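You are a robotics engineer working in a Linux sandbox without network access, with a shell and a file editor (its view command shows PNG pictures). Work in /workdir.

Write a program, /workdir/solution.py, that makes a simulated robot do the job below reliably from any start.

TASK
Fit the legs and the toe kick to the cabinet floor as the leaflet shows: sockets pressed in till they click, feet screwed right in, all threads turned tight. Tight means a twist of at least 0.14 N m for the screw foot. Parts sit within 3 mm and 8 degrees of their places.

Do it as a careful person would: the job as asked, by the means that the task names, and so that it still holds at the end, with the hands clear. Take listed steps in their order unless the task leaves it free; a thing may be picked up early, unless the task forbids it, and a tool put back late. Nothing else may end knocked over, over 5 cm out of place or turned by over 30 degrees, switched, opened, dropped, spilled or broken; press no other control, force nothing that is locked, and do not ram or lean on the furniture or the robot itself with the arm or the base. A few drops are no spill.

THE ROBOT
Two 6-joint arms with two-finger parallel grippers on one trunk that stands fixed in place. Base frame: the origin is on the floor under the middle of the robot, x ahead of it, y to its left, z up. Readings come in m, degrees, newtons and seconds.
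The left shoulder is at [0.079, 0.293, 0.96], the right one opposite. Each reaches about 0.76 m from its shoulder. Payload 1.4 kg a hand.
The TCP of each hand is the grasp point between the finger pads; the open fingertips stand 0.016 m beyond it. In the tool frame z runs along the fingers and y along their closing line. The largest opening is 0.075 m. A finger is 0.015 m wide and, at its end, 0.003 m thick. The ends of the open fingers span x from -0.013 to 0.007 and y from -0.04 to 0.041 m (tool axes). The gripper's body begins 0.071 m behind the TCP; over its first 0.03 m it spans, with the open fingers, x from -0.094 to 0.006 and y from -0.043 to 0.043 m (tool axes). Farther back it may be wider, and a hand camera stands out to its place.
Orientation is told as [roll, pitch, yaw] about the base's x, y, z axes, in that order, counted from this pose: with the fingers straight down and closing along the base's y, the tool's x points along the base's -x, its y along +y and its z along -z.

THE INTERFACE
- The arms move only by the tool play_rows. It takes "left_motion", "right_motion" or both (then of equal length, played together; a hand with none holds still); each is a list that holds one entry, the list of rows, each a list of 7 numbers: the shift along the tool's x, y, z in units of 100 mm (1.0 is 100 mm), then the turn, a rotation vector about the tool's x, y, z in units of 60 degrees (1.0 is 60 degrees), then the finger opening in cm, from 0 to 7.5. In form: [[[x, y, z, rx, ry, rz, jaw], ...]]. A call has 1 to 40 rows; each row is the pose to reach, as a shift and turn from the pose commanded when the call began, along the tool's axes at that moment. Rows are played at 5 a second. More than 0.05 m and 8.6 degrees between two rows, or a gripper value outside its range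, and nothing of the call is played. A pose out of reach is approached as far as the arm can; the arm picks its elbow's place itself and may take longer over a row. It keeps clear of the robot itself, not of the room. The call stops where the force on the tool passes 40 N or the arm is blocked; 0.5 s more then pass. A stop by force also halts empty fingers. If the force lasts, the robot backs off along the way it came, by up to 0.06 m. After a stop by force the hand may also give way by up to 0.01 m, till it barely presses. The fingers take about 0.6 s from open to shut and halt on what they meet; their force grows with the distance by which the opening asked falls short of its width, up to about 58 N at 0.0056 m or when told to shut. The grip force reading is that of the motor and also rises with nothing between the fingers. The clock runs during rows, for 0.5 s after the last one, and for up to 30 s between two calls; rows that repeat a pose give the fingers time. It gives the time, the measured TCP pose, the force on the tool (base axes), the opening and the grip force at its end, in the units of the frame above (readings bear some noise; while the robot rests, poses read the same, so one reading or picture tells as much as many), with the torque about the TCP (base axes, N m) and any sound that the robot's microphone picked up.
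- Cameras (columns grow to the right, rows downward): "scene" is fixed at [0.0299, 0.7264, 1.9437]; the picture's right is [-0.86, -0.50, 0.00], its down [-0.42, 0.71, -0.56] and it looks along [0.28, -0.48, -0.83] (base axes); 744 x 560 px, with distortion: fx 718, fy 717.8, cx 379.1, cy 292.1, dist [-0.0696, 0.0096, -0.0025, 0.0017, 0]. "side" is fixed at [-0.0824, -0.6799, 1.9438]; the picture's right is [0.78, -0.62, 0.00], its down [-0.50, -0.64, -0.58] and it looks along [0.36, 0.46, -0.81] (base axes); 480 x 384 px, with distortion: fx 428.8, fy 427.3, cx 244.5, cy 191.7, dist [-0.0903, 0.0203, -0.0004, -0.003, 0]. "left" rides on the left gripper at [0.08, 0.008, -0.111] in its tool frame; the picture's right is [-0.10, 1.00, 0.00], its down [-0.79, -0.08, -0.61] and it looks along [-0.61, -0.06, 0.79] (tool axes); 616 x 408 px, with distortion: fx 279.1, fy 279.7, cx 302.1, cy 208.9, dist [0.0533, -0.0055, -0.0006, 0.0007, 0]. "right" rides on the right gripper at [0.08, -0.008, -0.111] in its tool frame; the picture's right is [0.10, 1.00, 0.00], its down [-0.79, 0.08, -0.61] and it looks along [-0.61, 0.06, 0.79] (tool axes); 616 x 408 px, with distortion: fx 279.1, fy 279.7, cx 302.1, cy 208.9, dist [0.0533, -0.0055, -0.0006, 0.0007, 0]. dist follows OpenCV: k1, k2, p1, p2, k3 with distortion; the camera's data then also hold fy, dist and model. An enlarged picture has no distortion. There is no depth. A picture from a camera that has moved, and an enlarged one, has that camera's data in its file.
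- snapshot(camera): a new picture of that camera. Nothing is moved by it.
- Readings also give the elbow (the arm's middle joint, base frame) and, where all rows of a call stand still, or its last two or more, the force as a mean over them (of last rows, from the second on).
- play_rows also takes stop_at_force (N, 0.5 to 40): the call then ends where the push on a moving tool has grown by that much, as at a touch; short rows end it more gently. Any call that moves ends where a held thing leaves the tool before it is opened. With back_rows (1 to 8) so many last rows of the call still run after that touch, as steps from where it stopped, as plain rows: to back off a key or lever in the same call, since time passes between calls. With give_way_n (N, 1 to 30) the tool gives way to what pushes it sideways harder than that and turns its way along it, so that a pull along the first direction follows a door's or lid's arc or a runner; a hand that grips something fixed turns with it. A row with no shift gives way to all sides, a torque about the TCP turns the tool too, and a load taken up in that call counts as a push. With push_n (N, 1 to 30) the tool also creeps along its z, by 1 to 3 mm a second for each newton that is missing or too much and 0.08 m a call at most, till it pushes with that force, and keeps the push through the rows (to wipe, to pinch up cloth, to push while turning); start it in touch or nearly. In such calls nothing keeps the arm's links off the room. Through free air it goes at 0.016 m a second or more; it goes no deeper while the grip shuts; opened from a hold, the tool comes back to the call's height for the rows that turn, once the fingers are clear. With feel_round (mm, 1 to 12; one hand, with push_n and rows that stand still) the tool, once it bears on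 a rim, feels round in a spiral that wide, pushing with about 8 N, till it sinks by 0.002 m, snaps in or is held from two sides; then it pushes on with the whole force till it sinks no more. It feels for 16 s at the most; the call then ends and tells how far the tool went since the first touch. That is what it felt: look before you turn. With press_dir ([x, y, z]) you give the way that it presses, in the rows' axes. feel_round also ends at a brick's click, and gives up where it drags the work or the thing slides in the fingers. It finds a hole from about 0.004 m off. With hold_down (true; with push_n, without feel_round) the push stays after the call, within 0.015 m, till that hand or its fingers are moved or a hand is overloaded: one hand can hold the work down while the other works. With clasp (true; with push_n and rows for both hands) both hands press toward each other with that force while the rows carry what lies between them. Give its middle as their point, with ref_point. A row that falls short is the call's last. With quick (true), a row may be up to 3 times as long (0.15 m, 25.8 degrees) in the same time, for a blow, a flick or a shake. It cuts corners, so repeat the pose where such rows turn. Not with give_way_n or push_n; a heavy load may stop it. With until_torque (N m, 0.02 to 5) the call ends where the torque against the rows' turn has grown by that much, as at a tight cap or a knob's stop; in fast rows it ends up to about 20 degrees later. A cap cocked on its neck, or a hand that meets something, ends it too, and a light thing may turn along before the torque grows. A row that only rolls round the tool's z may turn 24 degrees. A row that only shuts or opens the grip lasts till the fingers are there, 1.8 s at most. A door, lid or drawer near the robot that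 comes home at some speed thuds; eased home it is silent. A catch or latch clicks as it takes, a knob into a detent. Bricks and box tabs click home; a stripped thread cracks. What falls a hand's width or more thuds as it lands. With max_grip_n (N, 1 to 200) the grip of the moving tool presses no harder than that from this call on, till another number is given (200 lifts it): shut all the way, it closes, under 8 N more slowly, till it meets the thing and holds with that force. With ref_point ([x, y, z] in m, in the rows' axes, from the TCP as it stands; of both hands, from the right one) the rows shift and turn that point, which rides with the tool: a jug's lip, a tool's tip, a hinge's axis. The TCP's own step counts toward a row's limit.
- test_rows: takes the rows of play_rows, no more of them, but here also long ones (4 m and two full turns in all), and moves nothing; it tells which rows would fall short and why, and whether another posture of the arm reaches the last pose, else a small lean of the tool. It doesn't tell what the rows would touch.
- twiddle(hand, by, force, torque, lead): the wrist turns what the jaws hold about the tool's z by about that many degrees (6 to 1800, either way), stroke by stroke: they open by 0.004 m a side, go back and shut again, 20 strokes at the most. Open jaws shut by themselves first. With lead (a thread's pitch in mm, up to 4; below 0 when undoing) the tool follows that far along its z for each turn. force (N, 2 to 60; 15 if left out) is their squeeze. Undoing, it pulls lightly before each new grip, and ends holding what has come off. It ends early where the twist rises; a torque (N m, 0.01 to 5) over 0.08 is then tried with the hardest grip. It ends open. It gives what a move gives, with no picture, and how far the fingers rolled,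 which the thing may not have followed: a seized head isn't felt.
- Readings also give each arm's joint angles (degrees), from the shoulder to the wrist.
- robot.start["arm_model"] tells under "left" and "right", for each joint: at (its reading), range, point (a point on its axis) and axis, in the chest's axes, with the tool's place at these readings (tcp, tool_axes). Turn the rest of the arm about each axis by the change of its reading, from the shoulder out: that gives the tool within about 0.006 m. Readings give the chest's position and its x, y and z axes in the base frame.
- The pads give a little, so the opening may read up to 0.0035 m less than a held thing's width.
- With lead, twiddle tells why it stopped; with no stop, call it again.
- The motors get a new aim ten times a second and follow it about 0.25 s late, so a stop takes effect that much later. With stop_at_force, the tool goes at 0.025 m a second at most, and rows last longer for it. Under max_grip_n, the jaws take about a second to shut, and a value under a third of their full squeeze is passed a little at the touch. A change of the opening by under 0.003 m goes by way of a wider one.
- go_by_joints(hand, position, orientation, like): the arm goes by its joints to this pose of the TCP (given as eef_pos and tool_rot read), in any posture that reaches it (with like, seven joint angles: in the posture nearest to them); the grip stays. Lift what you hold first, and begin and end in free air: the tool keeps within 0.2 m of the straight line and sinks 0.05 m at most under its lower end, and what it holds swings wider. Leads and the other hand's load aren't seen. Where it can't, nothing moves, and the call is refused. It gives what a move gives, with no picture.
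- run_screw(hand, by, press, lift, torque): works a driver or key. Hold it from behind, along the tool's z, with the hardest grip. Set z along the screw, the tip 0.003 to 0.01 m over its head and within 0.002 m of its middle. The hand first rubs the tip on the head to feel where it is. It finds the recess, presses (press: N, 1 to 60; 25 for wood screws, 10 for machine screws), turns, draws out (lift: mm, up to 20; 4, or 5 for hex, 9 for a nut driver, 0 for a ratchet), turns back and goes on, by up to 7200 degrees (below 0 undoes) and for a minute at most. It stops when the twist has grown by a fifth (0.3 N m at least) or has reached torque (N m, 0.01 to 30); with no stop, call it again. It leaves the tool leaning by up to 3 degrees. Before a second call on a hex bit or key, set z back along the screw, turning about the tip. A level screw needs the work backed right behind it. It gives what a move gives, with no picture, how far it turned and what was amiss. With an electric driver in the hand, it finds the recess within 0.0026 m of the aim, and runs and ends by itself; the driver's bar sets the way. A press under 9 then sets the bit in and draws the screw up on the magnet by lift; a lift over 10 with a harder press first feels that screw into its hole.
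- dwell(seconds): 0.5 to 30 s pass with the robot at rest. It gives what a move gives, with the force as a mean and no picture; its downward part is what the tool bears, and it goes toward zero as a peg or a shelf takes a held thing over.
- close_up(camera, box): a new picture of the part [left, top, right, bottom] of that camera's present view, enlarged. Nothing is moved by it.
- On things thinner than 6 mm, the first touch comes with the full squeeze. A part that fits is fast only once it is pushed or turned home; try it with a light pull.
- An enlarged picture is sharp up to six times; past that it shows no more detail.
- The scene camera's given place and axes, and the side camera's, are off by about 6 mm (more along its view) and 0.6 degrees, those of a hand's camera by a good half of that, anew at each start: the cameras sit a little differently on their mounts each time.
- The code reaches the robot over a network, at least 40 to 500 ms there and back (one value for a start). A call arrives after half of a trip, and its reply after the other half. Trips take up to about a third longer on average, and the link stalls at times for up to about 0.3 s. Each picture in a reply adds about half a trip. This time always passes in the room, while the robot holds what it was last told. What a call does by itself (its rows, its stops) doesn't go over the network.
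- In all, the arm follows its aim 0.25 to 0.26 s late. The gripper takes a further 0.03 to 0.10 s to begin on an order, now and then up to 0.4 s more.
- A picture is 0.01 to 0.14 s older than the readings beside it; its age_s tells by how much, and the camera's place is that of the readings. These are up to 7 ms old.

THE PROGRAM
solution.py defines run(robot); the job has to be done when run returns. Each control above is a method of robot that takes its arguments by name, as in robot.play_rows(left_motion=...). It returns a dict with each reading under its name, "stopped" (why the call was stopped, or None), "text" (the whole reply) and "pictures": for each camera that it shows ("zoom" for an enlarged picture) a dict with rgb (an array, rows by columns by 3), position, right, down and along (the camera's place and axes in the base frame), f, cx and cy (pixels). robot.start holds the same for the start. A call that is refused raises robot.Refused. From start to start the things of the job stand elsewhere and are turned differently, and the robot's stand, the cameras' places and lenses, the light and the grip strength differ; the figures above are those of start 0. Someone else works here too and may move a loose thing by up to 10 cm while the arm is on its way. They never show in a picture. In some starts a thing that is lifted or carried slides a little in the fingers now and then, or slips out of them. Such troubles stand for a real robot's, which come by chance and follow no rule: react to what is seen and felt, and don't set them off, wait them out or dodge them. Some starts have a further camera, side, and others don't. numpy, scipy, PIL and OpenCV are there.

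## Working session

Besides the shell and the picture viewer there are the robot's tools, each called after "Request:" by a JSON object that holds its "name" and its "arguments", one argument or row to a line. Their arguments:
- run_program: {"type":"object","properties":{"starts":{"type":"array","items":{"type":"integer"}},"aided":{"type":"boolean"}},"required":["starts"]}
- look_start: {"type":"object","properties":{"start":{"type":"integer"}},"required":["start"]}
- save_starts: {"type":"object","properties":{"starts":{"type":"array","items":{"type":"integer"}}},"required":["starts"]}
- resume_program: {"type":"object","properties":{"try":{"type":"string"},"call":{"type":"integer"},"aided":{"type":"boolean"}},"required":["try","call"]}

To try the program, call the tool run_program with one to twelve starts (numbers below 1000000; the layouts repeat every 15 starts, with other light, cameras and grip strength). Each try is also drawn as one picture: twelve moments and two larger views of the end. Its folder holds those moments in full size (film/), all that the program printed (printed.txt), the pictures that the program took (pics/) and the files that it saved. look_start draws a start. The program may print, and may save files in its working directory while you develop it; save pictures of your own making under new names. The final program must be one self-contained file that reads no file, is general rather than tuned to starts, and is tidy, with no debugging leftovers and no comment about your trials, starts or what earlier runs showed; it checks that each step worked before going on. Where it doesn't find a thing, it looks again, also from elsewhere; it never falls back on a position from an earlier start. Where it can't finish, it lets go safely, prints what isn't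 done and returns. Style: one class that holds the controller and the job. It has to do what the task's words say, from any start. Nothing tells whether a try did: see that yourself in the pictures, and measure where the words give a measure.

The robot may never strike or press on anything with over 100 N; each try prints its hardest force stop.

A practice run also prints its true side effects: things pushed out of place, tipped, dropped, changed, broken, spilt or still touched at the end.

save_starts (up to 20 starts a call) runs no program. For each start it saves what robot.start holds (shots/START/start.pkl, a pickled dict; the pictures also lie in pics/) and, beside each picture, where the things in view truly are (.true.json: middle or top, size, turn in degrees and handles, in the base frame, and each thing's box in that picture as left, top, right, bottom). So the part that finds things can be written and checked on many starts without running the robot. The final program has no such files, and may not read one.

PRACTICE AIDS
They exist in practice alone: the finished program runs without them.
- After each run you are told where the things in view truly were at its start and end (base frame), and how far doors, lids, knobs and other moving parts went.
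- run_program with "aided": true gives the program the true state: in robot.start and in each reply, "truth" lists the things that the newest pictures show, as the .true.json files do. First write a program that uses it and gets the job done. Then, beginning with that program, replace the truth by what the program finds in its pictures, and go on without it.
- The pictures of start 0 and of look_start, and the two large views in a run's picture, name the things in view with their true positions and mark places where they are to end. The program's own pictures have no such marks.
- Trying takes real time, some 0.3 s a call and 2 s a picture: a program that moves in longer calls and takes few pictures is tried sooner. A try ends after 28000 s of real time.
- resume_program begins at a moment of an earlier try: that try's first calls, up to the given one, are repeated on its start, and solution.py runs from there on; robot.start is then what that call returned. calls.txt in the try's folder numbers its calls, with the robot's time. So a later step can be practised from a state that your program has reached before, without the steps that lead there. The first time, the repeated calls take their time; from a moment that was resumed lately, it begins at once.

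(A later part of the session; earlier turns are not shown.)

```bash
cd /workdir; ls runs/025_start123456; cat runs/025_start123456/printed.txt | tail -50; cat tools/lg.sh
```

```text
calls.txt
film
film.png
fits.pkl
log.txt
pics
printed.txt
solution.py
start.pkl
states.pkl
views.pkl
no side ['scene', 'right', 'left']
The legs and the toe kick are fitted.
t 1640.4 real 3976 cpu 133
#!/bin/bash
# lg.sh run from to [grep]: compact log lines by call number
awk -v a=$2 -v b=$3 '{n=substr($1,2)+0} n>=a && n<=b' /workdir/runs/$1*/log.txt | grep -vE "^#[0-9]+ [0-9.]+ +view" | grep -E "${4:-.}" | sed 's/  */ /g; s/\[ /[/g; s/\. / /g; s/\.\]/]/g; s/-0 /0 /g; s/the commanded pose is now the measured one//; s/<next_step//' | sed -E "${Q:-s/ q \[.*e \[[^]]*\]//}" | cut -c1-${W:-215}
```

```bash
cd /workdir
for r in 025_start123456 025_start950002 025_start1001; do echo == $r; grep -n "STEP" runs/$r/log.txt | tail -4 | cut -c1-150; done; for r in runs/025_*; do echo $r $(grep -c snap $r/log.txt) $(tail -1 $r/printed.txt); done; cat dev/common.py
```

```text
== 025_start123456
1249:#878 1507.7 STEP the toe kick real 3509 cpu 124
1299:#911 1553.6 STEP the toe kick real 3670 cpu 127
1348:#943 1598.7 STEP the toe kick real 3833 cpu 129
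1394:#972 1640.4 STEP the toe kick real 3972 cpu 132
== 025_start950002
1179:#844 1381.8 STEP the toe kick real 3349 cpu 181
1227:#875 1422.9 STEP the toe kick real 3498 cpu 183
1275:#906 1463.6 STEP the toe kick real 3661 cpu 186
1323:#937 1504.2 STEP the toe kick real 3815 cpu 188
== 025_start1001
731:#539 1086.2 STEP 1 x foot real 2198 cpu 187
760:#558 1119.0 STEP 1 x screwing a foot tight real 2254 cpu 189
823:#610 1229.8 STEP the toe kick real 2465 cpu 191
870:#640 1284.5 STEP the toe kick real 2592 cpu 193
runs/025_start100003 4 t 1302.7 real 2535 cpu 126
runs/025_start10004 4 t 1192.0 real 2494 cpu 130
runs/025_start1001 4 t 1284.5 real 2596 cpu 194
runs/025_start123456 4 t 1640.4 real 3976 cpu 133
runs/025_start124 4 t 1138.1 real 2544 cpu 165
runs/025_start20011 4 t 1046.5 real 2121 cpu 98
runs/025_start2003 4 t 1203.8 real 2639 cpu 210
runs/025_start5007 4 t 1189.5 real 2407 cpu 78
runs/025_start77777 4 t 1239.9 real 2484 cpu 96
runs/025_start888888 4 t 1032.4 real 2260 cpu 124
runs/025_start950002 4 t 1504.2 real 3819 cpu 189
runs/025_start999999 4 t 1375.5 real 2931 cpu 151


import pickle, time, os, glob, sys, traceback
np.set_printoptions(precision=2, suppress=True, linewidth=250)
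def mmdeg(t): return (np.asarray(t) * np.r_[[1000] * 3, [1 / DEG] * 3]).round(1)
SHARED = {**{n: v for n, v in globals().items() if isinstance(v, SimpleNamespace)}, **{'kind ' + n: k for n, k in KINDS.items()}}
def shape_name(shape): return next((n for n, v in SHARED.items() if v is shape), '?')
class Saver(pickle.Pickler):
    def persistent_id(s, o): return next((n for n, v in SHARED.items() if v is o), None) if isinstance(o, SimpleNamespace) else None
class Loader(pickle.Unpickler):
    def persistent_load(s, n): return SHARED[n]
class Counted:
    def __init__(s, robot): s.__dict__.update(r=robot, n=0)
    def __getattr__(s, k):
        a = getattr(s.r, k)
        if k in ('start', 'Refused'): return a
        def f(**kw): s.__dict__['n'] += 1; return a(**kw)
        return f
DEV = None
_fit_shape = fit_shape
def fit_shape(views, shape, guess, spread, screens=(), starts=4):
    fit = _fit_shape(views, shape, guess, spread, screens, starts)
    who = sys._getframe(1); names = []
    while who and len(names) < 3:
        if not who.f_code.co_name.startswith('<') and who.f_code.co_name != 'wrapped': names.append(who.f_code.co_name)
        who = who.f_back
    if DEV and names[0] not in ('search_view', 'check_open_legs', 'find_leaflet') and 'survey' not in names[:2] and 'rating' not in names and 'search_views' not in names:
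        DEV.fits += 1
        d = None if not fit else mmdeg(np.r_[fit.pose[:3, 3] - guess[:3, 3], to_twist(fit.pose @ inverse(guess))[3:]])
        DEV.say(f'  fit{DEV.fits} {names[0]}<{names[1]} {shape_name(shape)} v{[v.number for v in views]}', *(() if not fit else ('moved', d, 'at', mmdeg(to_twist(fit.pose)), 'score %.2f n %d' % (fit.score, fit.count))))
        Saver(DEV.fitfile).dump(dict(n=DEV.fits, who=names, shape=shape, guess=guess, spread=spread, screens=list(screens), starts=starts, views=[v.number for v in views], fit=fit)); DEV.fitfile.flush()
    return fit
class Dev(CabinetFitter):
    KEEP = ('stands', 'arms', 'fixtures', 'loose', 'fitted', 'tight', 'kick_hung', 'hangings', 'drags', 'doubts', 'floor_seen', 'surveyed', 'setbacks', 'random', 'ready', 'framed')
    def __init__(s, robot):
        global DEV
        DEV = s; s.logfile = open('log.txt', 'w'); s.fitfile = open('fits.pkl', 'wb'); s.viewfile = open('views.pkl', 'wb'); s.statefile = open('states.pkl', 'wb')
        s.fits = s.nviews = 0; s.t0 = time.time(); s.active = None
        super().__init__(Counted(robot))
    def say(s, *a): print('#%d %.1f' % (s.robot.n, s.reading['time_s']), *a, file=s.logfile, flush=True)
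    def photo(s, name, *a, **k):
        v = super().photo(name, *a, **k); s.nviews += 1; v.number = s.nviews
        d = {k: x for k, x in vars(v).items() if k not in ('rgb', 'blurs')}; d['jpg'] = cv2.imencode('.jpg', v.rgb, [cv2.IMWRITE_JPEG_QUALITY, 96, cv2.IMWRITE_JPEG_SAMPLING_FACTOR, cv2.IMWRITE_JPEG_SAMPLING_FACTOR_444])[1]; d['time'] = s.reading['time_s']
        Saver(s.viewfile).dump(d); s.viewfile.flush(); s.say(f'  view{v.number} {name}'); return v
    def call(s, control, **a):
        r = super().call(control, **a); s.last = (control, a, r)
        if control != 'play_rows': s.tell(s.arms[HANDS.index(a['hand'])])
        return r
    def play(s, arm, path, **o):
        r = super().play(arm, path, **o); s.tell(arm); return r
    def tell(s, arm):
        control, a, r = s.last; h = arm.name; R = s.reading
        extra = {k: R[k] for k in R if not k.startswith(('left', 'right', 'chest', 'stop')) and k not in ('text', 'pictures', 'time_s', 'truth')}
        who = sys._getframe(2); names = []
        while who and len(names) < 2:
            if who.f_code.co_name not in ('follow', 'play', 'wrapped', 'call'): names.append(who.f_code.co_name)
            who = who.f_back
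        P = s.load_pose(arm) if arm.load else s.pose(arm); A = true_pose(arm, arm.aim)
        s.say('   ', h[0], '<'.join(names), len(a.get(h + '_motion', [[]])[0]), 'load' if arm.load else 'tcp', (P[:3, 3] * 1000).round(1), 'off', mmdeg(np.r_[s.pose(arm)[:3, 3] - A[:3, 3], to_twist(s.pose(arm) @ inverse(A))[3:]]),
              'F', np.array(R[h + '_force']), 'T', np.array(R[h + '_torque']), 'gap %.1f' % (s.width(arm) * 1000), R[h + '_finger_force'], 'q', (arm.joints / DEG).round().astype(int), 'e', ((arm.sent - arm.joints) / DEG).round(2), *([f'!! {r} {extra}'] if r or extra else []))
    def save(s):
        Saver(s.statefile).dump((s.robot.n, {k: getattr(s, k) for k in s.KEEP if hasattr(s, k)})); s.statefile.flush()
    def next_step(s):
        s.save(); s.say('STEP', s.still_to_do()[0], 'real %.0f cpu %.0f' % (time.time() - s.t0, time.process_time()))
        super().next_step()
    def survey(s):
        s.save(); super().survey()
        s.say('SURVEY', [(t.kind.name, *(middle_of(t) * 1000).round().astype(int).tolist(), round(lean(t.pose) / DEG)) for t in s.loose], 'fitted', list(s.fitted), 'leaflet', mmdeg(to_twist(s.fixtures['leaflet'][1])))
    def calibrate(s, arm):
        super().calibrate(arm); e = arm.errors
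        s.say('CALIB', arm.name, len(arm.sightings), 'zeros', e[ZEROS] / DEG, 'offset', hand_offset(e) * 1000, 'stand', mmdeg(e[STAND]), 'mount', mmdeg(e[MOUNT]))
    def drag_floor(s, way):
        s.say('GRASP drag', (way * 1000).round()); super().drag_floor(way)
    def refer_to(s, floor):
        s.say('RESULT floor moved', mmdeg(to_twist(floor))); super().refer_to(floor)
    def draw_nearer(s, nip):
        s.say('GRASP nip', nip.arm.name, nip.part.kind.name, (middle_of(nip.part) * 1000).round(), 'pitch %.0f' % (180 - lean(nip.hand) / DEG), 'joints', (joints_for(nip.arm, nip.hand)[0] / DEG).round(), 'way', (nip.way * 1000).round())
        super().draw_nearer(nip)
    def close_on(s, arm, thing, hand):
        s.say('GRASP', arm.name, thing.kind.name, (middle_of(thing) * 1000).round(), 'pitch %.0f' % (180 - lean(hand) / DEG), 'joints', (joints_for(arm, hand)[0] / DEG).round())
        super().close_on(arm, thing, hand)
def noted(name):
    plain = getattr(Dev, name)
    def wrapped(s, *a, **k):
        try: r = plain(s, *a, **k)
        except Exception as e:
            if not hasattr(e, 'told'): e.told = True; s.say('TROUBLE in', name, repr(e), [f.name + ':%d' % f.lineno for f in traceback.extract_tb(e.__traceback__) if f.name != 'wrapped'])
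            raise
        if name in ('feel_in', 'push_home', 'tighten', 'slide_kick', 'tap'): s.say('RESULT' if name != 'tap' else '  tap', name, (r * 1000).round(1) if name == 'tap' else mmdeg(to_twist(r)) if np.ndim(r) else r)
        return r
    setattr(Dev, name, wrapped)
for _n in 'feel_in push_home tighten slide_kick tap next_step survey prepare let_go'.split(): noted(_n)
def unpickled(fn):
    f = open(fn, 'rb')
    while True:
        try: yield Loader(f).load()
        except EOFError: return
def resumed(robot, run, call):
    """the fitter as it was at this call of an earlier try"""
    n = int(run.split('start')[1]); now = robot.start; robot.start = pickle.load(open(f'/workdir/shots/{n % 15}/start.pkl', 'rb')) if not os.path.exists(f'/workdir/runs/{run}/start.pkl') else pickle.load(open(f'/workdir/runs/{run}/start.pkl', 'rb'))
    s = Dev(robot); s.reading = now; s.robot.__dict__['n'] = call
    vars(s).update([state for k, state in unpickled(f'/workdir/runs/{run}/states.pkl') if k == call][-1]); return s
```

```bash
cd /workdir; W=230 tools/lg.sh 025_start123456 878 1000
```

```text
#878 1507.7 fit226 best_of<see_kick KICK v[167] moved [-0.5 4.9 0 0.1 0 0.1] at [-112.8 3.3 18 0.1 0 -0.2] score 0.70 n 232
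#878 1507.7 fit227 best_of<see_kick KICK v[167] moved [-0.6 5.2 0 0.1 0 0.2] at [-112.8 3.5 18 0.1 0 -0.2] score 0.70 n 232
#878 1507.7 STEP the toe kick real 3509 cpu 124
#879 1507.7 fit228 follow_floor<hang_kick FLOOR v[168] moved [-0.2 0.3 0 0 0 -0.1] at [-0.2 0.3 0 0 0 -0.1] score 0.76 n 212
#880 1507.7 fit229 best_of<see_kick KICK v[169] moved [0 0.1 0 0.1 0 0 ] at [-112.8 3.6 18 0.1 0 -0.2] score 0.69 n 232
#880 1507.7 fit230 best_of<see_kick KICK v[169] moved [0 0.1 0 0.1 0 0 ] at [-112.8 3.6 18 0.1 0 -0.2] score 0.69 n 232
#881 1507.7 fit231 see_clip<see_tabs CLIP v[170] moved [0 0 0 0 0 0] at [-74.4 121.5 46 0 0 1.5] score 0.81 n 53
#882 1507.7 fit232 see_clip<see_tabs CLIP v[171] moved [-0.1 -0.1 0 0 0 -0.1] at [-75.4 -118.8 46 0 0 0.1] score 0.86 n 55
#883 1515.8 r travel<take_kick 23 tcp [-120.2 0.5 155.6] off [0.6 0 4.7 0.1 0.2 -0.4] F [0.1 0.2 1.3] T [-0.02 0.02 0 ] gap 54.8 0.0
#884 1515.8 fit233 best_of<see_kick KICK v[172] moved [0.2 -0.6 0 0 0 0 ] at [-112.6 3 18 0 0 -0.1] score 0.80 n 133
#884 1515.8 fit234 best_of<see_kick KICK v[172] moved [0.2 -0.6 0 0 0 0 ] at [-112.6 3 18 0 0 -0.1] score 0.80 n 133
#885 1515.8 fit235 take_kick<hang_kick KICK v[173] moved [0.4 0 0 0 0.1 -0.2] at [-112.2 3.1 18 0 0.1 -0.3] score 0.85 n 95
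#885 1515.8 GRASP right toe kick [-112 3 68] pitch 0 joints [60 40 81 58 -1 -27]
#886 1518.1 r move<close_on 2 tcp [-119.9 -0.3 136.8] off [0.2 -0.4 -0.7 0.1 0 0.1] F [0.8 0.3 0.3] T [-0.01 0.02 -0.02] gap 54.8 0.0
#887 1519.8 r move<close_on 5 tcp [-119.6 0.9 107.3] off [0.6 0.7 1.3 0.3 -0.1 0.1] F [-0.4 0.9 1.8] T [-0.01 0.05 -0.02] gap 54.8 0.0
#888 1520.7 r settle<close_on 1 tcp [-121.3 -0.3 104.5] off [-1.2 -0.4 -1.5 -0.2 0 -0.1] F [1.5 2 0.1] T [-0.01 0.09 0.04] gap 54.8 0.0
#889 1521.6 r settle<close_on 1 tcp [-120.6 0.1 104.9] off [-0.5 0 -1.1 -0.1 0 0 ] F [-0.8 -1.8 -1.4] T [-0.01 -0.01 0 ] gap 54.8 0.0
#890 1523.0 r set_gap<close_on 1 tcp [-120.8 -0.3 103.9] off [-0.7 -0.5 -2.1 -0.2 0.1 -0.1] F [-0.3 0.6 0.6] T [0.05 -0.02 -0.02] gap 15.9 49.9
#891 1525.1 r move<take_kick 7 load [-112.6 2.3 57.9] off [0.3 -0.5 -7 -0.7 0.4 -0.1] F [-2.1 -2.4 -6.4] T [0.08 -0.01 -0.04] gap 15.9 50.2
#892 1525.1 fit236 best_of<see_kick KICK v[174] moved [0.3 -0.6 0 -0.6 -0.1 0.1] at [-112.3 1.6 57.9 -1.1 0.4 -0.3] score 0.88 n 110
#892 1525.1 fit237 best_of<see_kick KICK v[174] moved [0.3 -0.6 0.1 -0.6 -0.1 0.1] at [-112.3 1.7 58 -1.1 0.4 -0.3] score 0.89 n 110
#893 1527.3 r move<feel_onto_tabs 4 load [-123.7 -1.1 68.3] off [3.3 -1.2 -4.6 -0.4 0 -0.2] F [1 1.9 -3.6] T [-0.01 0.01 0.04] gap 15.9 49.6
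#894 1528.8 r move<slide_kick 4 load [-120.7 -0.6 67.5] off [0 -1 0.5 -0.2 -0.2 -0.1] F [-1.3 -0.8 -2.9] T [-0.02 0.02 -0.01] gap 15.9 49.7
#895 1530.3 r move<slide_kick 4 load [-115.5 1 63 ] off [-0.8 -0.1 2 0.2 -0.2 0.3] F [1 -0.6 -3.4] T [-0.02 0.01 -0.01] gap 15.9 50.2
#896 1531.8 r slide_kick<feel_onto_tabs 4 load [-110.2 -0.1 56.4] off [-9.4 -2.3 -3 -0.9 2.1 -0.2] F [-3.2 -1.5 -4.3] T [0 0.08 -0.08] gap 15.9 50.2
#897 1534.2 r slide_kick<feel_onto_tabs 8 load [-109.6 0.7 38.4] off [-8.2 -1.3 1 -0.3 1.5 -0.3] F [1.8 6.6 -2.6] T [-0.13 0.15 -0.06] gap 15.9 50.1
#898 1536.5 r slide_kick<feel_onto_tabs 8 load [-109.3 0.7 18.5] off [-7.8 -1.2 7.1 -0.2 1.5 -0.3] F [-0.3 2.5 2.2] T [-0.13 0.17 -0.06] gap 15.9 50.5
#898 1536.5 RESULT slide_kick None
#899 1537.4 r centre_kick<hang_kick 1 load [-110.4 0.2 18.9] off [-0.9 0.3 0.7 0 0.1 0 ] F [0.5 -0.9 -3.1] T [-0.06 0.06 0 ] gap 15.9 50.2
#900 1537.4 fit238 best_of<see_kick KICK v[175] moved [0.9 -7.3 0.9 -2.4 -0.7 -0.2] at [-109.5 -7 19.8 -2.5 -1.1 -0.5] score 0.77 n 102
#900 1537.4 fit239 best_of<see_kick KICK v[175] moved [1.2 -9.8 -0.7 -2.8 -0.8 -0.4] at [-109.3 -9.6 18.2 -3 -1.2 -0.7] score 0.81 n 103
#901 1539.2 r move<centre_kick 2 load [-109.6 -9.6 18.3] off [-1 -1.9 0.8 -0.3 0.2 0 ] F [-1.1 -2.2 -3.7] T [-0.02 -0.01 -0.01] gap 15.9 49.8
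#902 1540.3 r move<centre_kick 2 load [-109.4 -8.5 18.7] off [-0.8 -3.1 1.2 -0.3 0.3 0 ] F [-2.5 -2.6 -3.2] T [0.09 -0.01 -0.02] gap 15.9 49.8
#903 1541.4 r move<centre_kick 2 load [-110 -7.7 19.2] off [-1.2 -4.4 1.7 -0.5 0.4 0.1] F [-0.5 -3 -3.3] T [0.1 0.03 0.05] gap 15.9 50.3
#904 1542.5 r move<centre_kick 2 load [-110.4 -6.2 20.1] off [-1.3 -5.1 2.6 -0.7 0.5 0 ] F [0.1 -0.1 -1.5] T [0.19 0.04 0 ] gap 15.9 50.1
#905 1543.6 r move<centre_kick 2 load [-111 -5.7 20.4] off [-1.8 -6.7 2.9 -0.9 0.6 0 ] F [-2.2 -4.7 -2.4] T [0.28 0 0.08] gap 15.9 50.3
#906 1544.8 r move<centre_kick 2 load [-111.5 -5.6 21.2] off [-2 -8.7 3.7 -1.2 0.8 -0.1] F [-1.5 -4.4 -1.4] T [0.31 0 0.07] gap 15.9 49.5
#907 1545.7 r release<leave_kick 1 load [-112.2 -6.2 20.6] off [0.4 -0.8 -0.5 -0.1 0.2 0 ] F [2.4 2.6 1.3] T [0.34 0.02 -0.03] gap 15.9 50.2
#908 1546.8 r set_gap<release 1 tcp [-120.9 2 106.8] off [0.1 -0.9 -0.8 -0.2 0.3 -0.1] F [-0.8 -1.4 0.2] T [0.01 0.04 0.01] gap 35.9 0.2
#909 1548.5 r move<release 5 tcp [-120 3.9 154.8] off [1.1 1 -7.8 -0.5 0.4 -0.1] F [-2.8 -5.4 -1.7] T [0.11 -0.02 -0.01] gap 35.9 0.0
#910 1553.6 r travel<park 22 tcp [-234.7 -512.7 252.8] off [0.5 0.7 1.6 0 0.1 0.4] F [0.3 -0.9 0.5] T [-0.02 0.03 -0.01] gap 35.9 0.1
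#911 1553.6 fit240 best_of<see_kick KICK v[176] moved [-1 8.6 -0.1 0 0 0.6] at [-112.4 3.1 17.9 0 0 -0.2] score 0.69 n 232
#911 1553.6 fit241 best_of<see_kick KICK v[176] moved [-1 9.1 0 0.1 0 0.6] at [-112.5 3.6 18 0.1 0 -0.1] score 0.70 n 232
#911 1553.6 STEP the toe kick real 3670 cpu 127
#912 1553.6 fit242 follow_floor<hang_kick FLOOR v[177] moved [-0.1 0.3 0 0 0 -0.1] at [-0.1 0.3 0 0 0 -0.1] score 0.76 n 212
#913 1553.6 fit243 best_of<see_kick KICK v[178] moved [-0.1 0.2 0 0.1 0 0 ] at [-112.6 3.7 18 0.1 0 -0.1] score 0.70 n 232
#913 1553.6 fit244 best_of<see_kick KICK v[178] moved [-0.1 0.2 0 0.1 0 0 ] at [-112.6 3.8 18 0.1 0 -0.1] score 0.70 n 232
#914 1553.6 fit245 see_clip<see_tabs CLIP v[179] moved [0.1 0.1 0 0 0 0 ] at [-74.3 121.6 46 0 0 1.5] score 0.82 n 52
#915 1553.6 fit246 see_clip<see_tabs CLIP v[180] moved [0.3 0.1 0 0 0 -0.2] at [-75 -118.7 46 0 0 -0.1] score 0.85 n 56
#916 1561.9 r travel<take_kick 23 tcp [-121.2 1.9 154 ] off [-0.6 1.3 3.1 0.3 0 -0.4] F [-0.1 0.7 -0.4] T [-0.02 0.01 -0.04] gap 54.8 0.1
#917 1561.9 fit247 best_of<see_kick KICK v[181] moved [0.2 -0.5 0 0 0 0 ] at [-112.4 3.3 18 0 0 -0.1] score 0.74 n 127
#917 1561.9 fit248 best_of<see_kick KICK v[181] moved [0.2 -0.5 0 0 0 0 ] at [-112.4 3.2 18 0 0 -0.1] score 0.76 n 128
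#918 1561.9 fit249 take_kick<hang_kick KICK v[182] moved [0.6 0 0 0 0.1 -0.3] at [-111.7 3.2 18 0 0.1 -0.4] score 0.76 n 90
#918 1561.9 GRASP right toe kick [-112 3 68] pitch 0 joints [60 40 81 58 -1 -27]
#919 1564.0 r move<close_on 2 tcp [-120.9 1.7 138.7] off [-1.2 1.4 1.2 0.2 0.1 0 ] F [2.8 5 0.6] T [-0.08 0.1 0.01] gap 54.8 0.1
#920 1565.8 r move<close_on 5 tcp [-119.8 -0.4 108.4] off [-0.2 -0.7 2.4 0.1 0.1 0.1] F [-0.2 0 1.7] T [-0.01 0.04 -0.02] gap 54.8 0.1
#921 1566.7 r settle<close_on 1 tcp [-119.3 0.1 106 ] off [0.3 -0.2 0 0 0 0 ] F [0.4 1.3 1.6] T [-0.02 0.05 0.02] gap 54.8 0.0
#922 1567.8 r set_gap<close_on 1 tcp [-119.9 -0.3 105.9] off [-0.3 -0.5 -0.1 0 0.2 0 ] F [0.3 -0.2 1.4] T [0.04 0.03 0.01] gap 15.9 50.0
#923 1569.9 r move<take_kick 7 load [-112.5 2.5 55.1] off [-0.2 -0.4 -7.9 -0.6 0.4 0.1] F [0.1 1 -4.3] T [0.04 0 -0.02] gap 15.9 49.4
#924 1569.9 fit250 best_of<see_kick KICK v[183] moved [0.3 -0.6 0.7 -0.7 0.1 0 ] at [-112.2 1.9 55.8 -1.3 0.5 -0.3] score 0.89 n 108
#924 1569.9 fit251 best_of<see_kick KICK v[183] moved [0 0 1.8 -0.7 0.1 0 ] at [-112.4 2.5 56.9 -1.3 0.6 -0.2] score 0.89 n 108
#925 1572.1 r move<feel_onto_tabs 4 load [-124.3 -1.9 67.4] off [2.8 -1.9 -5.5 -0.7 0.2 0.2] F [1.8 2.2 -3.9] T [-0.05 0.03 0.02] gap 15.9 49.7
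#926 1573.6 r move<slide_kick 4 load [-121.6 -0.6 66.1] off [-0.9 -1 -0.9 -0.3 0 0.3] F [0.4 0.9 -3.4] T [-0.02 0.01 -0.04] gap 15.9 49.7
#927 1575.1 r move<slide_kick 4 load [-115.9 -0.5 60.8] off [-1.1 -1.2 -0.1 -0.2 0.1 -0.2] F [2.3 5.1 -4.1] T [-0.09 0.05 -0.04] gap 15.9 49.9
#928 1576.6 r slide_kick<feel_onto_tabs 4 load [-109.9 0.6 57.9] off [-9.4 -1.9 -1.5 -0.7 2.1 -0.2] F [-1.8 -2 -3.9] T [0.04 0.09 -0.03] gap 15.9 50.2
#929 1579.0 r slide_kick<feel_onto_tabs 8 load [-109.5 0.9 38.7] off [-8.2 -1.3 1.2 -0.3 1.5 -0.2] F [-0.9 1.3 -4.2] T [-0.07 0.16 -0.06] gap 15.9 50.3
#930 1581.3 r slide_kick<feel_onto_tabs 8 load [-109.4 0.8 20.2] off [-8 -1.2 8.7 -0.3 1.5 -0.2] F [-1.8 2.4 2 ] T [-0.21 0.22 -0.08] gap 15.9 49.8
#930 1581.3 RESULT slide_kick None
#931 1582.2 r centre_kick<hang_kick 1 load [-110.8 0.2 20.4] off [-0.9 0 0.5 0 0.2 0 ] F [-2.7 -3.8 -3 ] T [-0.13 -0.03 -0.02] gap 15.9 50.2
#932 1582.2 fit252 best_of<see_kick KICK v[184] moved [1.3 -6 0.5 -2.2 -0.9 0 ] at [-109.5 -5.7 21 -2.4 -1.2 -0.3] score 0.78 n 102
#932 1582.2 fit253 best_of<see_kick KICK v[184] moved [1.5 -9.3 -1.6 -2.9 -1.1 -0.3] at [-109.2 -9.1 18.8 -3.1 -1.3 -0.6] score 0.81 n 102
#933 1584.0 r move<centre_kick 2 load [-109 -8.7 18.8] off [-0.7 -2 0.5 0 0.2 0 ] F [-1.8 -1.8 -3.5] T [0.07 -0.01 0.01] gap 15.9 49.6
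#934 1585.1 r move<centre_kick 2 load [-109.3 -7.8 19.7] off [-0.8 -3.3 1.4 -0.2 0.3 0 ] F [-2.1 -2.5 -3.6] T [0.07 -0.02 0.01] gap 15.9 50.4
#935 1586.3 r move<centre_kick 2 load [-109.8 -6.3 19.7] off [-1.2 -4.1 1.4 -0.3 0.3 0 ] F [-1 -3.4 -3.7] T [0 0.07 -0.01] gap 15.9 49.9
#936 1587.4 r move<centre_kick 2 load [-110.4 -5.3 20.4] off [-1.6 -5.2 2.1 -0.5 0.4 0 ] F [-1.1 -3.5 -2.2] T [0.21 -0.02 0.01] gap 15.9 49.8
#937 1588.5 r move<centre_kick 2 load [-110.7 -5 21.4] off [-1.5 -6.9 3.1 -0.8 0.6 -0.1] F [-1.1 -4.6 -1.5] T [0.2 0.04 0.03] gap 15.9 50.0
#938 1589.6 r move<centre_kick 2 load [-111 -4.7 22.2] off [-1.6 -8.5 3.9 -1.2 0.8 -0.2] F [-2.7 -5.4 -1.8] T [0.41 0 0.02] gap 15.9 49.9
#939 1590.6 r release<leave_kick 1 load [-112 -5.6 21.2] off [0.1 -1 -1 0 0.2 -0.1] F [-2.4 -5.3 1 ] T [0.4 -0.08 0.02] gap 15.9 49.6
#940 1591.7 r set_gap<release 1 tcp [-121 1.4 108.6] off [0 -1.2 -1.1 -0.1 0.2 0 ] F [0.7 0.2 0.7] T [-0.02 0.08 0.04] gap 35.9 0.1
#941 1593.5 r move<release 5 tcp [-119.7 3.7 156.7] off [1.3 1.1 -8 -0.1 0.2 0 ] F [-1.8 -4 -2.7] T [0.06 -0.02 0.01] gap 35.9 0.0
#942 1598.7 r travel<park 22 tcp [-234.6 -512.2 251.5] off [0.6 1.1 0.3 0 0.3 0.5] F [0.1 -1 0.2] T [0.03 0 -0.03] gap 35.9 0.1
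#943 1598.7 fit254 best_of<see_kick KICK v[185] moved [-1.5 8 -0.1 0 0 0.5] at [-112.5 3.3 17.9 0 0 -0.2] score 0.69 n 232
#943 1598.7 fit255 best_of<see_kick KICK v[185] moved [-1.5 8.4 0 0.1 0 0.6] at [-112.6 3.7 18 0.1 0 -0.2] score 0.70 n 232
#943 1598.7 STEP the toe kick real 3833 cpu 129
#944 1598.7 fit256 follow_floor<hang_kick FLOOR v[186] moved [-0.1 0.4 0 0 0 -0.1] at [-0.1 0.4 0 0 0 -0.1] score 0.76 n 212
#945 1598.7 fit257 best_of<see_kick KICK v[187] moved [-0.1 0.2 0 0.1 0 0 ] at [-112.6 3.9 18 0.1 0 -0.2] score 0.71 n 232
#945 1598.7 fit258 best_of<see_kick KICK v[187] moved [-0.1 0.2 0 0.1 0 0 ] at [-112.6 3.9 18 0.1 0 -0.2] score 0.71 n 232
#946 1598.7 fit259 see_clip<see_tabs CLIP v[188] moved [0.1 0 0 0 0 0.3] at [-74.2 121.6 46 0 0 1.8] score 0.80 n 52
#947 1598.7 fit260 see_clip<see_tabs CLIP v[189] moved [-0.1 0.1 0 0 0 0 ] at [-75.2 -118.6 46 0 0 -0.1] score 0.85 n 56
#948 1606.8 r travel<take_kick 23 tcp [-120.8 1.5 154.3] off [-0.2 0.7 3.4 0.3 -0.1 -0.4] F [-0.6 0.5 1.5] T [0.01 0.02 -0.03] gap 54.8 0.0
#949 1606.8 fit261 best_of<see_kick KICK v[190] moved [0.2 -0.6 0 0 0 0 ] at [-112.4 3.3 18 0 0 -0.1] score 0.75 n 129
#949 1606.8 fit262 best_of<see_kick KICK v[190] moved [0.2 -0.6 0 0 0 0 ] at [-112.4 3.3 18 0 0 -0.2] score 0.75 n 129
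#950 1606.8 fit263 take_kick<hang_kick KICK v[191] moved [0.5 0 0 0 0.1 -0.2] at [-111.9 3.3 18 0 0.1 -0.4] score 0.82 n 93
#950 1606.8 GRASP right toe kick [-112 3 68] pitch 0 joints [60 40 81 58 -1 -27]
#951 1609.0 r move<close_on 2 tcp [-120.8 0.6 138.3] off [-0.9 0.3 0.8 0 0.1 0.2] F [-0.1 -0.2 0.9] T [0 0.01 0 ] gap 54.8 0.2
#952 1610.7 r move<close_on 5 tcp [-119.8 1.2 108.3] off [0.1 0.9 2.3 0.1 -0.1 -0.1] F [-0.7 -0.2 0.6] T [0.01 0.04 -0.02] gap 54.8 0.0
#953 1611.6 r settle<close_on 1 tcp [-120.3 0.1 105.2] off [-0.5 -0.2 -0.8 0.1 -0.1 -0.1] F [-0.2 1.5 0.7] T [-0.06 0.05 -0.02] gap 54.8 0.1
#954 1613.0 r set_gap<close_on 1 tcp [-120.2 0.2 104.7] off [-0.4 -0.1 -1.2 0 0 0 ] F [-1.3 -1.6 0.3] T [0.13 0 0.04] gap 15.9 50.0
#955 1615.1 r move<take_kick 7 load [-112.6 2 55.3] off [-0.2 -0.5 -8.8 -0.5 0.3 0 ] F [-2.1 -3.1 -4.9] T [0.09 -0.04 0.03] gap 15.9 49.7
#956 1615.1 fit264 best_of<see_kick KICK v[192] moved [0.5 -0.7 0.4 -0.5 -0.1 0 ] at [-112.1 1.3 55.7 -1.1 0.3 -0.3] score 0.89 n 108
#956 1615.1 fit265 best_of<see_kick KICK v[192] moved [0.4 -0.4 0.9 -0.5 -0.1 0 ] at [-112.3 1.6 56.2 -1.1 0.3 -0.3] score 0.89 n 108
#957 1617.2 r move<feel_onto_tabs 4 load [-124.1 -0.7 66.6] off [2.9 -0.7 -6.3 -0.6 0.1 0.2] F [1.6 2.3 -3.4] T [-0.05 0 0.04] gap 15.9 50.1
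#958 1618.7 r move<slide_kick 4 load [-121.9 -0.5 65.4] off [-1.2 -0.8 -1.6 -0.4 0 0.3] F [-0.1 0.3 -3.3] T [0 0.02 0.05] gap 15.9 50.2
#959 1620.2 r move<slide_kick 4 load [-114.9 -0.4 62.1] off [-0.2 -1.3 1.1 0 -0.1 0.2] F [-0.5 -0.5 -3.6] T [-0.05 -0.02 0.01] gap 15.9 49.8
#960 1621.8 r slide_kick<feel_onto_tabs 4 load [-109.4 1 56.7] off [-8.5 -1.7 -2.6 -0.6 2.3 -0.2] F [-2.1 -1.2 -3.3] T [-0.02 0.09 -0.03] gap 15.9 50.4
#961 1624.1 r slide_kick<feel_onto_tabs 8 load [-109.3 0.6 39 ] off [-7.5 -1.3 1.6 -0.4 1.9 -0.3] F [-0.6 -0.2 -2.9] T [-0.02 0.11 -0.03] gap 15.9 49.9
#962 1626.4 r slide_kick<feel_onto_tabs 8 load [-109.2 0.7 19.1] off [-7.3 -1 7.7 -0.4 1.9 -0.3] F [-0.2 1.9 0.8] T [-0.19 0.14 -0.03] gap 15.9 50.0
#962 1626.4 RESULT slide_kick None
#963 1627.3 r centre_kick<hang_kick 1 load [-110.8 0.4 20.1] off [-0.9 0.1 1.3 0.1 0.2 0 ] F [2.3 3.3 -3.5] T [-0.01 0 -0.01] gap 15.9 49.9
#964 1627.3 fit266 best_of<see_kick KICK v[193] moved [-0.8 -1.1 -1.2 -0.3 0.2 0.2] at [-111.7 -0.7 18.9 -0.6 0.3 -0.1] score 0.77 n 104
#964 1627.3 fit267 best_of<see_kick KICK v[193] moved [-0.4 -3.8 -3.6 -0.7 0.2 -0.1] at [-111.2 -3.3 16.5 -1 0.3 -0.4] score 0.79 n 106
#965 1629.1 r move<centre_kick 2 load [-111.8 -3.3 16 ] off [-1.4 -2.1 0.8 -0.1 0.3 0.1] F [-4.2 -7.4 -1.8] T [0.15 0 0.11] gap 15.9 49.7
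#966 1630.2 r move<centre_kick 2 load [-111.5 -1.8 16.5] off [-1 -2.8 1.3 -0.2 0.3 0 ] F [-1.5 -3 -2.9] T [0.14 -0.07 0.04] gap 15.9 50.1
#967 1631.5 r move<centre_kick 2 load [-111.9 -1 17.4] off [-1.2 -3.1 2.2 -0.3 0.4 0.1] F [2.1 1.8 -2.6] T [0.06 0.04 0.08] gap 15.9 50.1
#968 1632.4 r release<leave_kick 1 load [-113.9 -1 15.4] off [-0.4 -0.3 -1.8 -0.1 0.4 -0.2] F [-1.6 -3.9 0.5] T [0.36 -0.06 -0.02] gap 15.9 50.0
#969 1633.5 r set_gap<release 1 tcp [-119.6 0.8 104.9] off [0.3 0 -1.9 0.1 0.3 -0.1] F [0.4 0.2 0.1] T [-0.01 -0.02 0 ] gap 35.9 0.1
#970 1635.2 r move<release 5 tcp [-118.9 2.4 153.4] off [1.1 1.8 -8.4 -0.2 0.3 -0.1] F [0.4 -0.7 -0.4] T [0.02 0 0 ] gap 35.9 0.1
#971 1640.4 r travel<park 22 tcp [-234.6 -512.2 251.8] off [0.6 1.2 0.6 0 0.2 0.3] F [-1.3 0.5 -0.1] T [0.05 0 0.05] gap 35.9 0.1
#972 1640.4 fit268 best_of<see_kick KICK v[194] moved [-1 4.2 0 0.1 0 0.1] at [-112.9 3.2 18 0.1 0 -0.2] score 0.71 n 232
#972 1640.4 fit269 best_of<see_kick KICK v[194] moved [-1.1 4.5 0 0.1 0 0.1] at [-112.9 3.5 18 0.1 0 -0.2] score 0.71 n 232
#972 1640.4 STEP the toe kick real 3972 cpu 132
#973 1640.4 fit270 follow_floor<hang_kick FLOOR v[195] moved [-0.1 0.4 0 0 0 -0.1] at [-0.1 0.4 0 0 0 -0.1] score 0.76 n 212
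#974 1640.4 fit271 best_of<see_kick KICK v[196] moved [-0.1 0.1 0 0.1 0 0 ] at [-113 3.6 18 0.1 0 -0.2] score 0.69 n 232
#974 1640.4 fit272 best_of<see_kick KICK v[196] moved [0 0.1 0 0.1 0 0 ] at [-112.9 3.6 18 0.1 0 -0.1] score 0.69 n 232
```

```bash
cd /workdir; cat > tools/kicks.py <<'E'
import sys,re,glob
for r in sorted(glob.glob('runs/%s*'%sys.argv[1])):
    L=open(r+'/log.txt').read().split('\n')
    out=[];last=None;state=None
    for l in L:
        if 'slide_kick None' in l: state='in'; out.append('|'); 
        m=re.search(r'KICK v\[[^]]*\] moved \[.*?\] at \[(.*?)\] score (\S+)',l)
        if m:
            v=[float(x) for x in m.group(1).split()]
            if state=='in2': out.append('inhand(y%.1f z%.1f r%.1f)'%(v[1],v[2],v[3]))
            if state=='out': out.append('after(x%.1f y%.1f yaw%.1f)'%(v[0],v[1],v[5])); state=None
        if 'centre_kick<hang_kick' in l and state=='in':
            v=[float(x) for x in re.search(r'load \[(.*?)\]',l).group(1).split()]; out.append('model y%.1f'%v[1]); state='in2'
        if 'move<centre_kick' in l: out.append('m')
        if 'release<leave_kick' in l and state=='in2': state='out'
    print(r[5:], open(r+'/printed.txt').read()[:7]=='no side', ' '.join(out))
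E
python3 tools/kicks.py 025; python3 tools/kicks.py 023; grep -n "KICK_" src/[a-f]*.py
```

```text
025_start100003 True | model y0.9 inhand(y0.2 z15.4 r0.1) inhand(y0.7 z18.8 r1.0) after(x-112.3 y-1.3 yaw-0.0)
025_start10004 False | model y-1.6 inhand(y-1.2 z19.2 r-0.3) inhand(y-1.2 z19.1 r-0.3) m m after(x-112.7 y-0.1 yaw0.0)
025_start1001 True | model y-1.2 inhand(y-2.8 z19.2 r-0.6) inhand(y-3.7 z18.7 r-0.7) m m m after(x-112.2 y1.6 yaw0.0)
025_start123456 True | model y-0.2 inhand(y-2.0 z18.3 r-0.6) inhand(y-5.3 z16.0 r-1.2) m m m m m after(x-113.2 y2.9 yaw-0.1) | model y1.0 inhand(y-5.6 z19.9 r-2.3) inhand(y-9.0 z18.4 r-3.0) m m m m m m after(x-112.9 y2.8 yaw-0.2) | model y-0.2 inhand(y-2.4 z18.0 r-0.9) inhand(y-4.2 z16.0 r-1.1) m m m m after(x-112.5 y3.0 yaw-0.1) | model y-0.2 inhand(y-1.8 z18.0 r-0.7) inhand(y-2.7 z17.2 r-0.9) m m m after(x-113.3 y3.0 yaw-0.2) | model y-0.2 inhand(y-6.5 z19.8 r-2.4) inhand(y-9.2 z18.9 r-3.1) m m m m m m after(x-112.6 y3.0 yaw-0.1) | model y-1.1 inhand(y-7.7 z19.8 r-2.3) inhand(y-11.1 z17.6 r-3.0) m m m m m m after(x-112.5 y3.0 yaw-0.2) | model y-0.8 inhand(y-2.9 z18.4 r-1.1) inhand(y-5.5 z15.0 r-1.3) m m m m m after(x-112.8 y3.3 yaw-0.2) | model y0.2 inhand(y-7.0 z19.8 r-2.5) inhand(y-9.6 z18.2 r-3.0) m m m m m m after(x-112.4 y3.1 yaw-0.2) | model y0.2 inhand(y-5.7 z21.0 r-2.4) inhand(y-9.1 z18.8 r-3.1) m m m m m m after(x-112.5 y3.3 yaw-0.2) | model y0.4 inhand(y-0.7 z18.9 r-0.6) inhand(y-3.3 z16.5 r-1.0) m m m after(x-112.9 y3.2 yaw-0.2)
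025_start124 False | model y0.5 inhand(y1.1 z19.0 r0.2) inhand(y1.1 z18.9 r0.2) m m m after(x-111.9 y-0.6 yaw0.1)
025_start20011 True | model y-1.5 inhand(y0.7 z16.3 r0.8) inhand(y1.2 z16.7 r0.9) after(x-112.8 y-1.2 yaw0.0)
025_start2003 False | model y-0.7 inhand(y0.2 z18.3 r-0.2) inhand(y0.4 z18.1 r-0.2) after(x-112.2 y0.9 yaw-0.0)
025_start5007 True | model y-0.2 inhand(y-0.9 z17.2 r-0.2) inhand(y-0.9 z17.2 r-0.2) m m after(x-111.2 y-1.1 yaw0.2)
025_start77777 False | model y2.1 inhand(y1.3 z18.5 r0.3) inhand(y0.7 z18.8 r0.1) m after(x-111.9 y-1.0 yaw0.0)
025_start888888 False | model y-0.1 inhand(y-1.2 z18.1 r-0.0) inhand(y-1.3 z18.2 r-0.1) m m m after(x-112.8 y-0.7 yaw-0.1)
025_start950002 True | model y0.0 inhand(y-1.9 z17.2 r-0.4) inhand(y-15.7 z17.2 r-3.3) m m m m m m after(x-112.4 y0.4 yaw-0.2) | model y-0.1 inhand(y-5.5 z19.9 r-1.8) inhand(y-14.4 z18.3 r-3.4) m m m m m m after(x-112.5 y1.3 yaw-0.2) | model y1.9 inhand(y0.1 z19.2 r-0.3) inhand(y-11.9 z20.3 r-3.1) m m m m m m after(x-112.6 y1.7 yaw-0.2) | model y-1.1 inhand(y-1.8 z17.5 r-0.5) inhand(y-4.2 z16.1 r-0.7) m m m m after(x-112.8 y2.6 yaw0.1) | model y-0.1 inhand(y-1.4 z17.7 r-0.4) inhand(y-5.8 z15.8 r-1.0) m m m m m m after(x-112.5 y2.7 yaw-0.1) | model y0.9 inhand(y-5.4 z19.7 r-1.8) inhand(y-13.2 z18.6 r-3.3) m m m m m m after(x-112.5 y1.4 yaw-0.3) | model y2.8 inhand(y-1.9 z19.9 r-1.2) inhand(y-12.2 z18.6 r-3.2) m m m m m m after(x-112.3 y1.5 yaw-0.2)
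025_start999999 False | model y0.8 inhand(y-0.4 z17.7 r-0.1) inhand(y-0.5 z17.7 r-0.1) after(x-112.0 y-0.4 yaw-0.1)
023_start100 False | model y-0.9 inhand(y-1.7 z18.4 r0.1) inhand(y-1.7 z18.4 r0.1) m m m after(x-112.3 y0.3 yaw0.0)
023_start101 False 
023_start102 False | model y1.5 inhand(y1.7 z18.2 r0.1) inhand(y1.7 z18.2 r0.1) m m m m after(x-111.7 y-1.1 yaw-0.1)
023_start103 False | model y0.2 inhand(y0.3 z18.1 r0.0) inhand(y0.2 z18.1 r0.0) after(x-111.7 y0.4 yaw0.0)
023_start104 False | model y0.1 inhand(y-1.4 z19.5 r-0.6) inhand(y-1.2 z19.1 r-0.5) m m m after(x-111.8 y0.3 yaw-0.1)
023_start105 False | model y-1.3 inhand(y-0.6 z19.4 r-0.3) inhand(y-0.6 z19.4 r-0.3) after(x-111.9 y0.2 yaw-0.1)
023_start106 False | model y-1.0 inhand(y-1.1 z19.8 r-0.1) inhand(y-1.0 z20.0 r-0.1) m m m after(x-112.0 y-0.7 yaw0.1)
023_start107 False | model y-0.4 inhand(y-1.2 z17.7 r0.1) inhand(y-1.2 z17.7 r0.0) m m after(x-112.5 y-0.6 yaw-0.1)
023_start109 False | model y-0.3 inhand(y-0.5 z18.1 r-0.1) inhand(y-0.5 z18.1 r-0.1) after(x-112.3 y-0.1 yaw0.1)
023_start112 False | model y0.8 inhand(y0.5 z18.1 r0.1) inhand(y0.5 z18.1 r0.1) after(x-111.7 y0.3 yaw0.0)
023_start113 False | model y-0.9 inhand(y-0.4 z18.4 r-0.0) inhand(y-0.3 z18.3 r-0.0) after(x-112.0 y0.1 yaw-0.0)
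023_start114 False 
src/d_parts.py:74:KICK_WEIGHT = 4.0  # N
src/d_parts.py:77:KICK_GAP = 55 * MM
src/d_parts.py:78:KICK_LIFT = 40 * MM  # this high, the channels are over the tabs and the lower edge still meets them
src/d_parts.py:79:KICK_HOME = shift(-112.5 * MM, 0, FLOOR_TOP)
src/d_parts.py:80:KICK_READY = shift(-134 * MM, 0, FLOOR_TOP)  # where the toe kick is stood before it is hung
```

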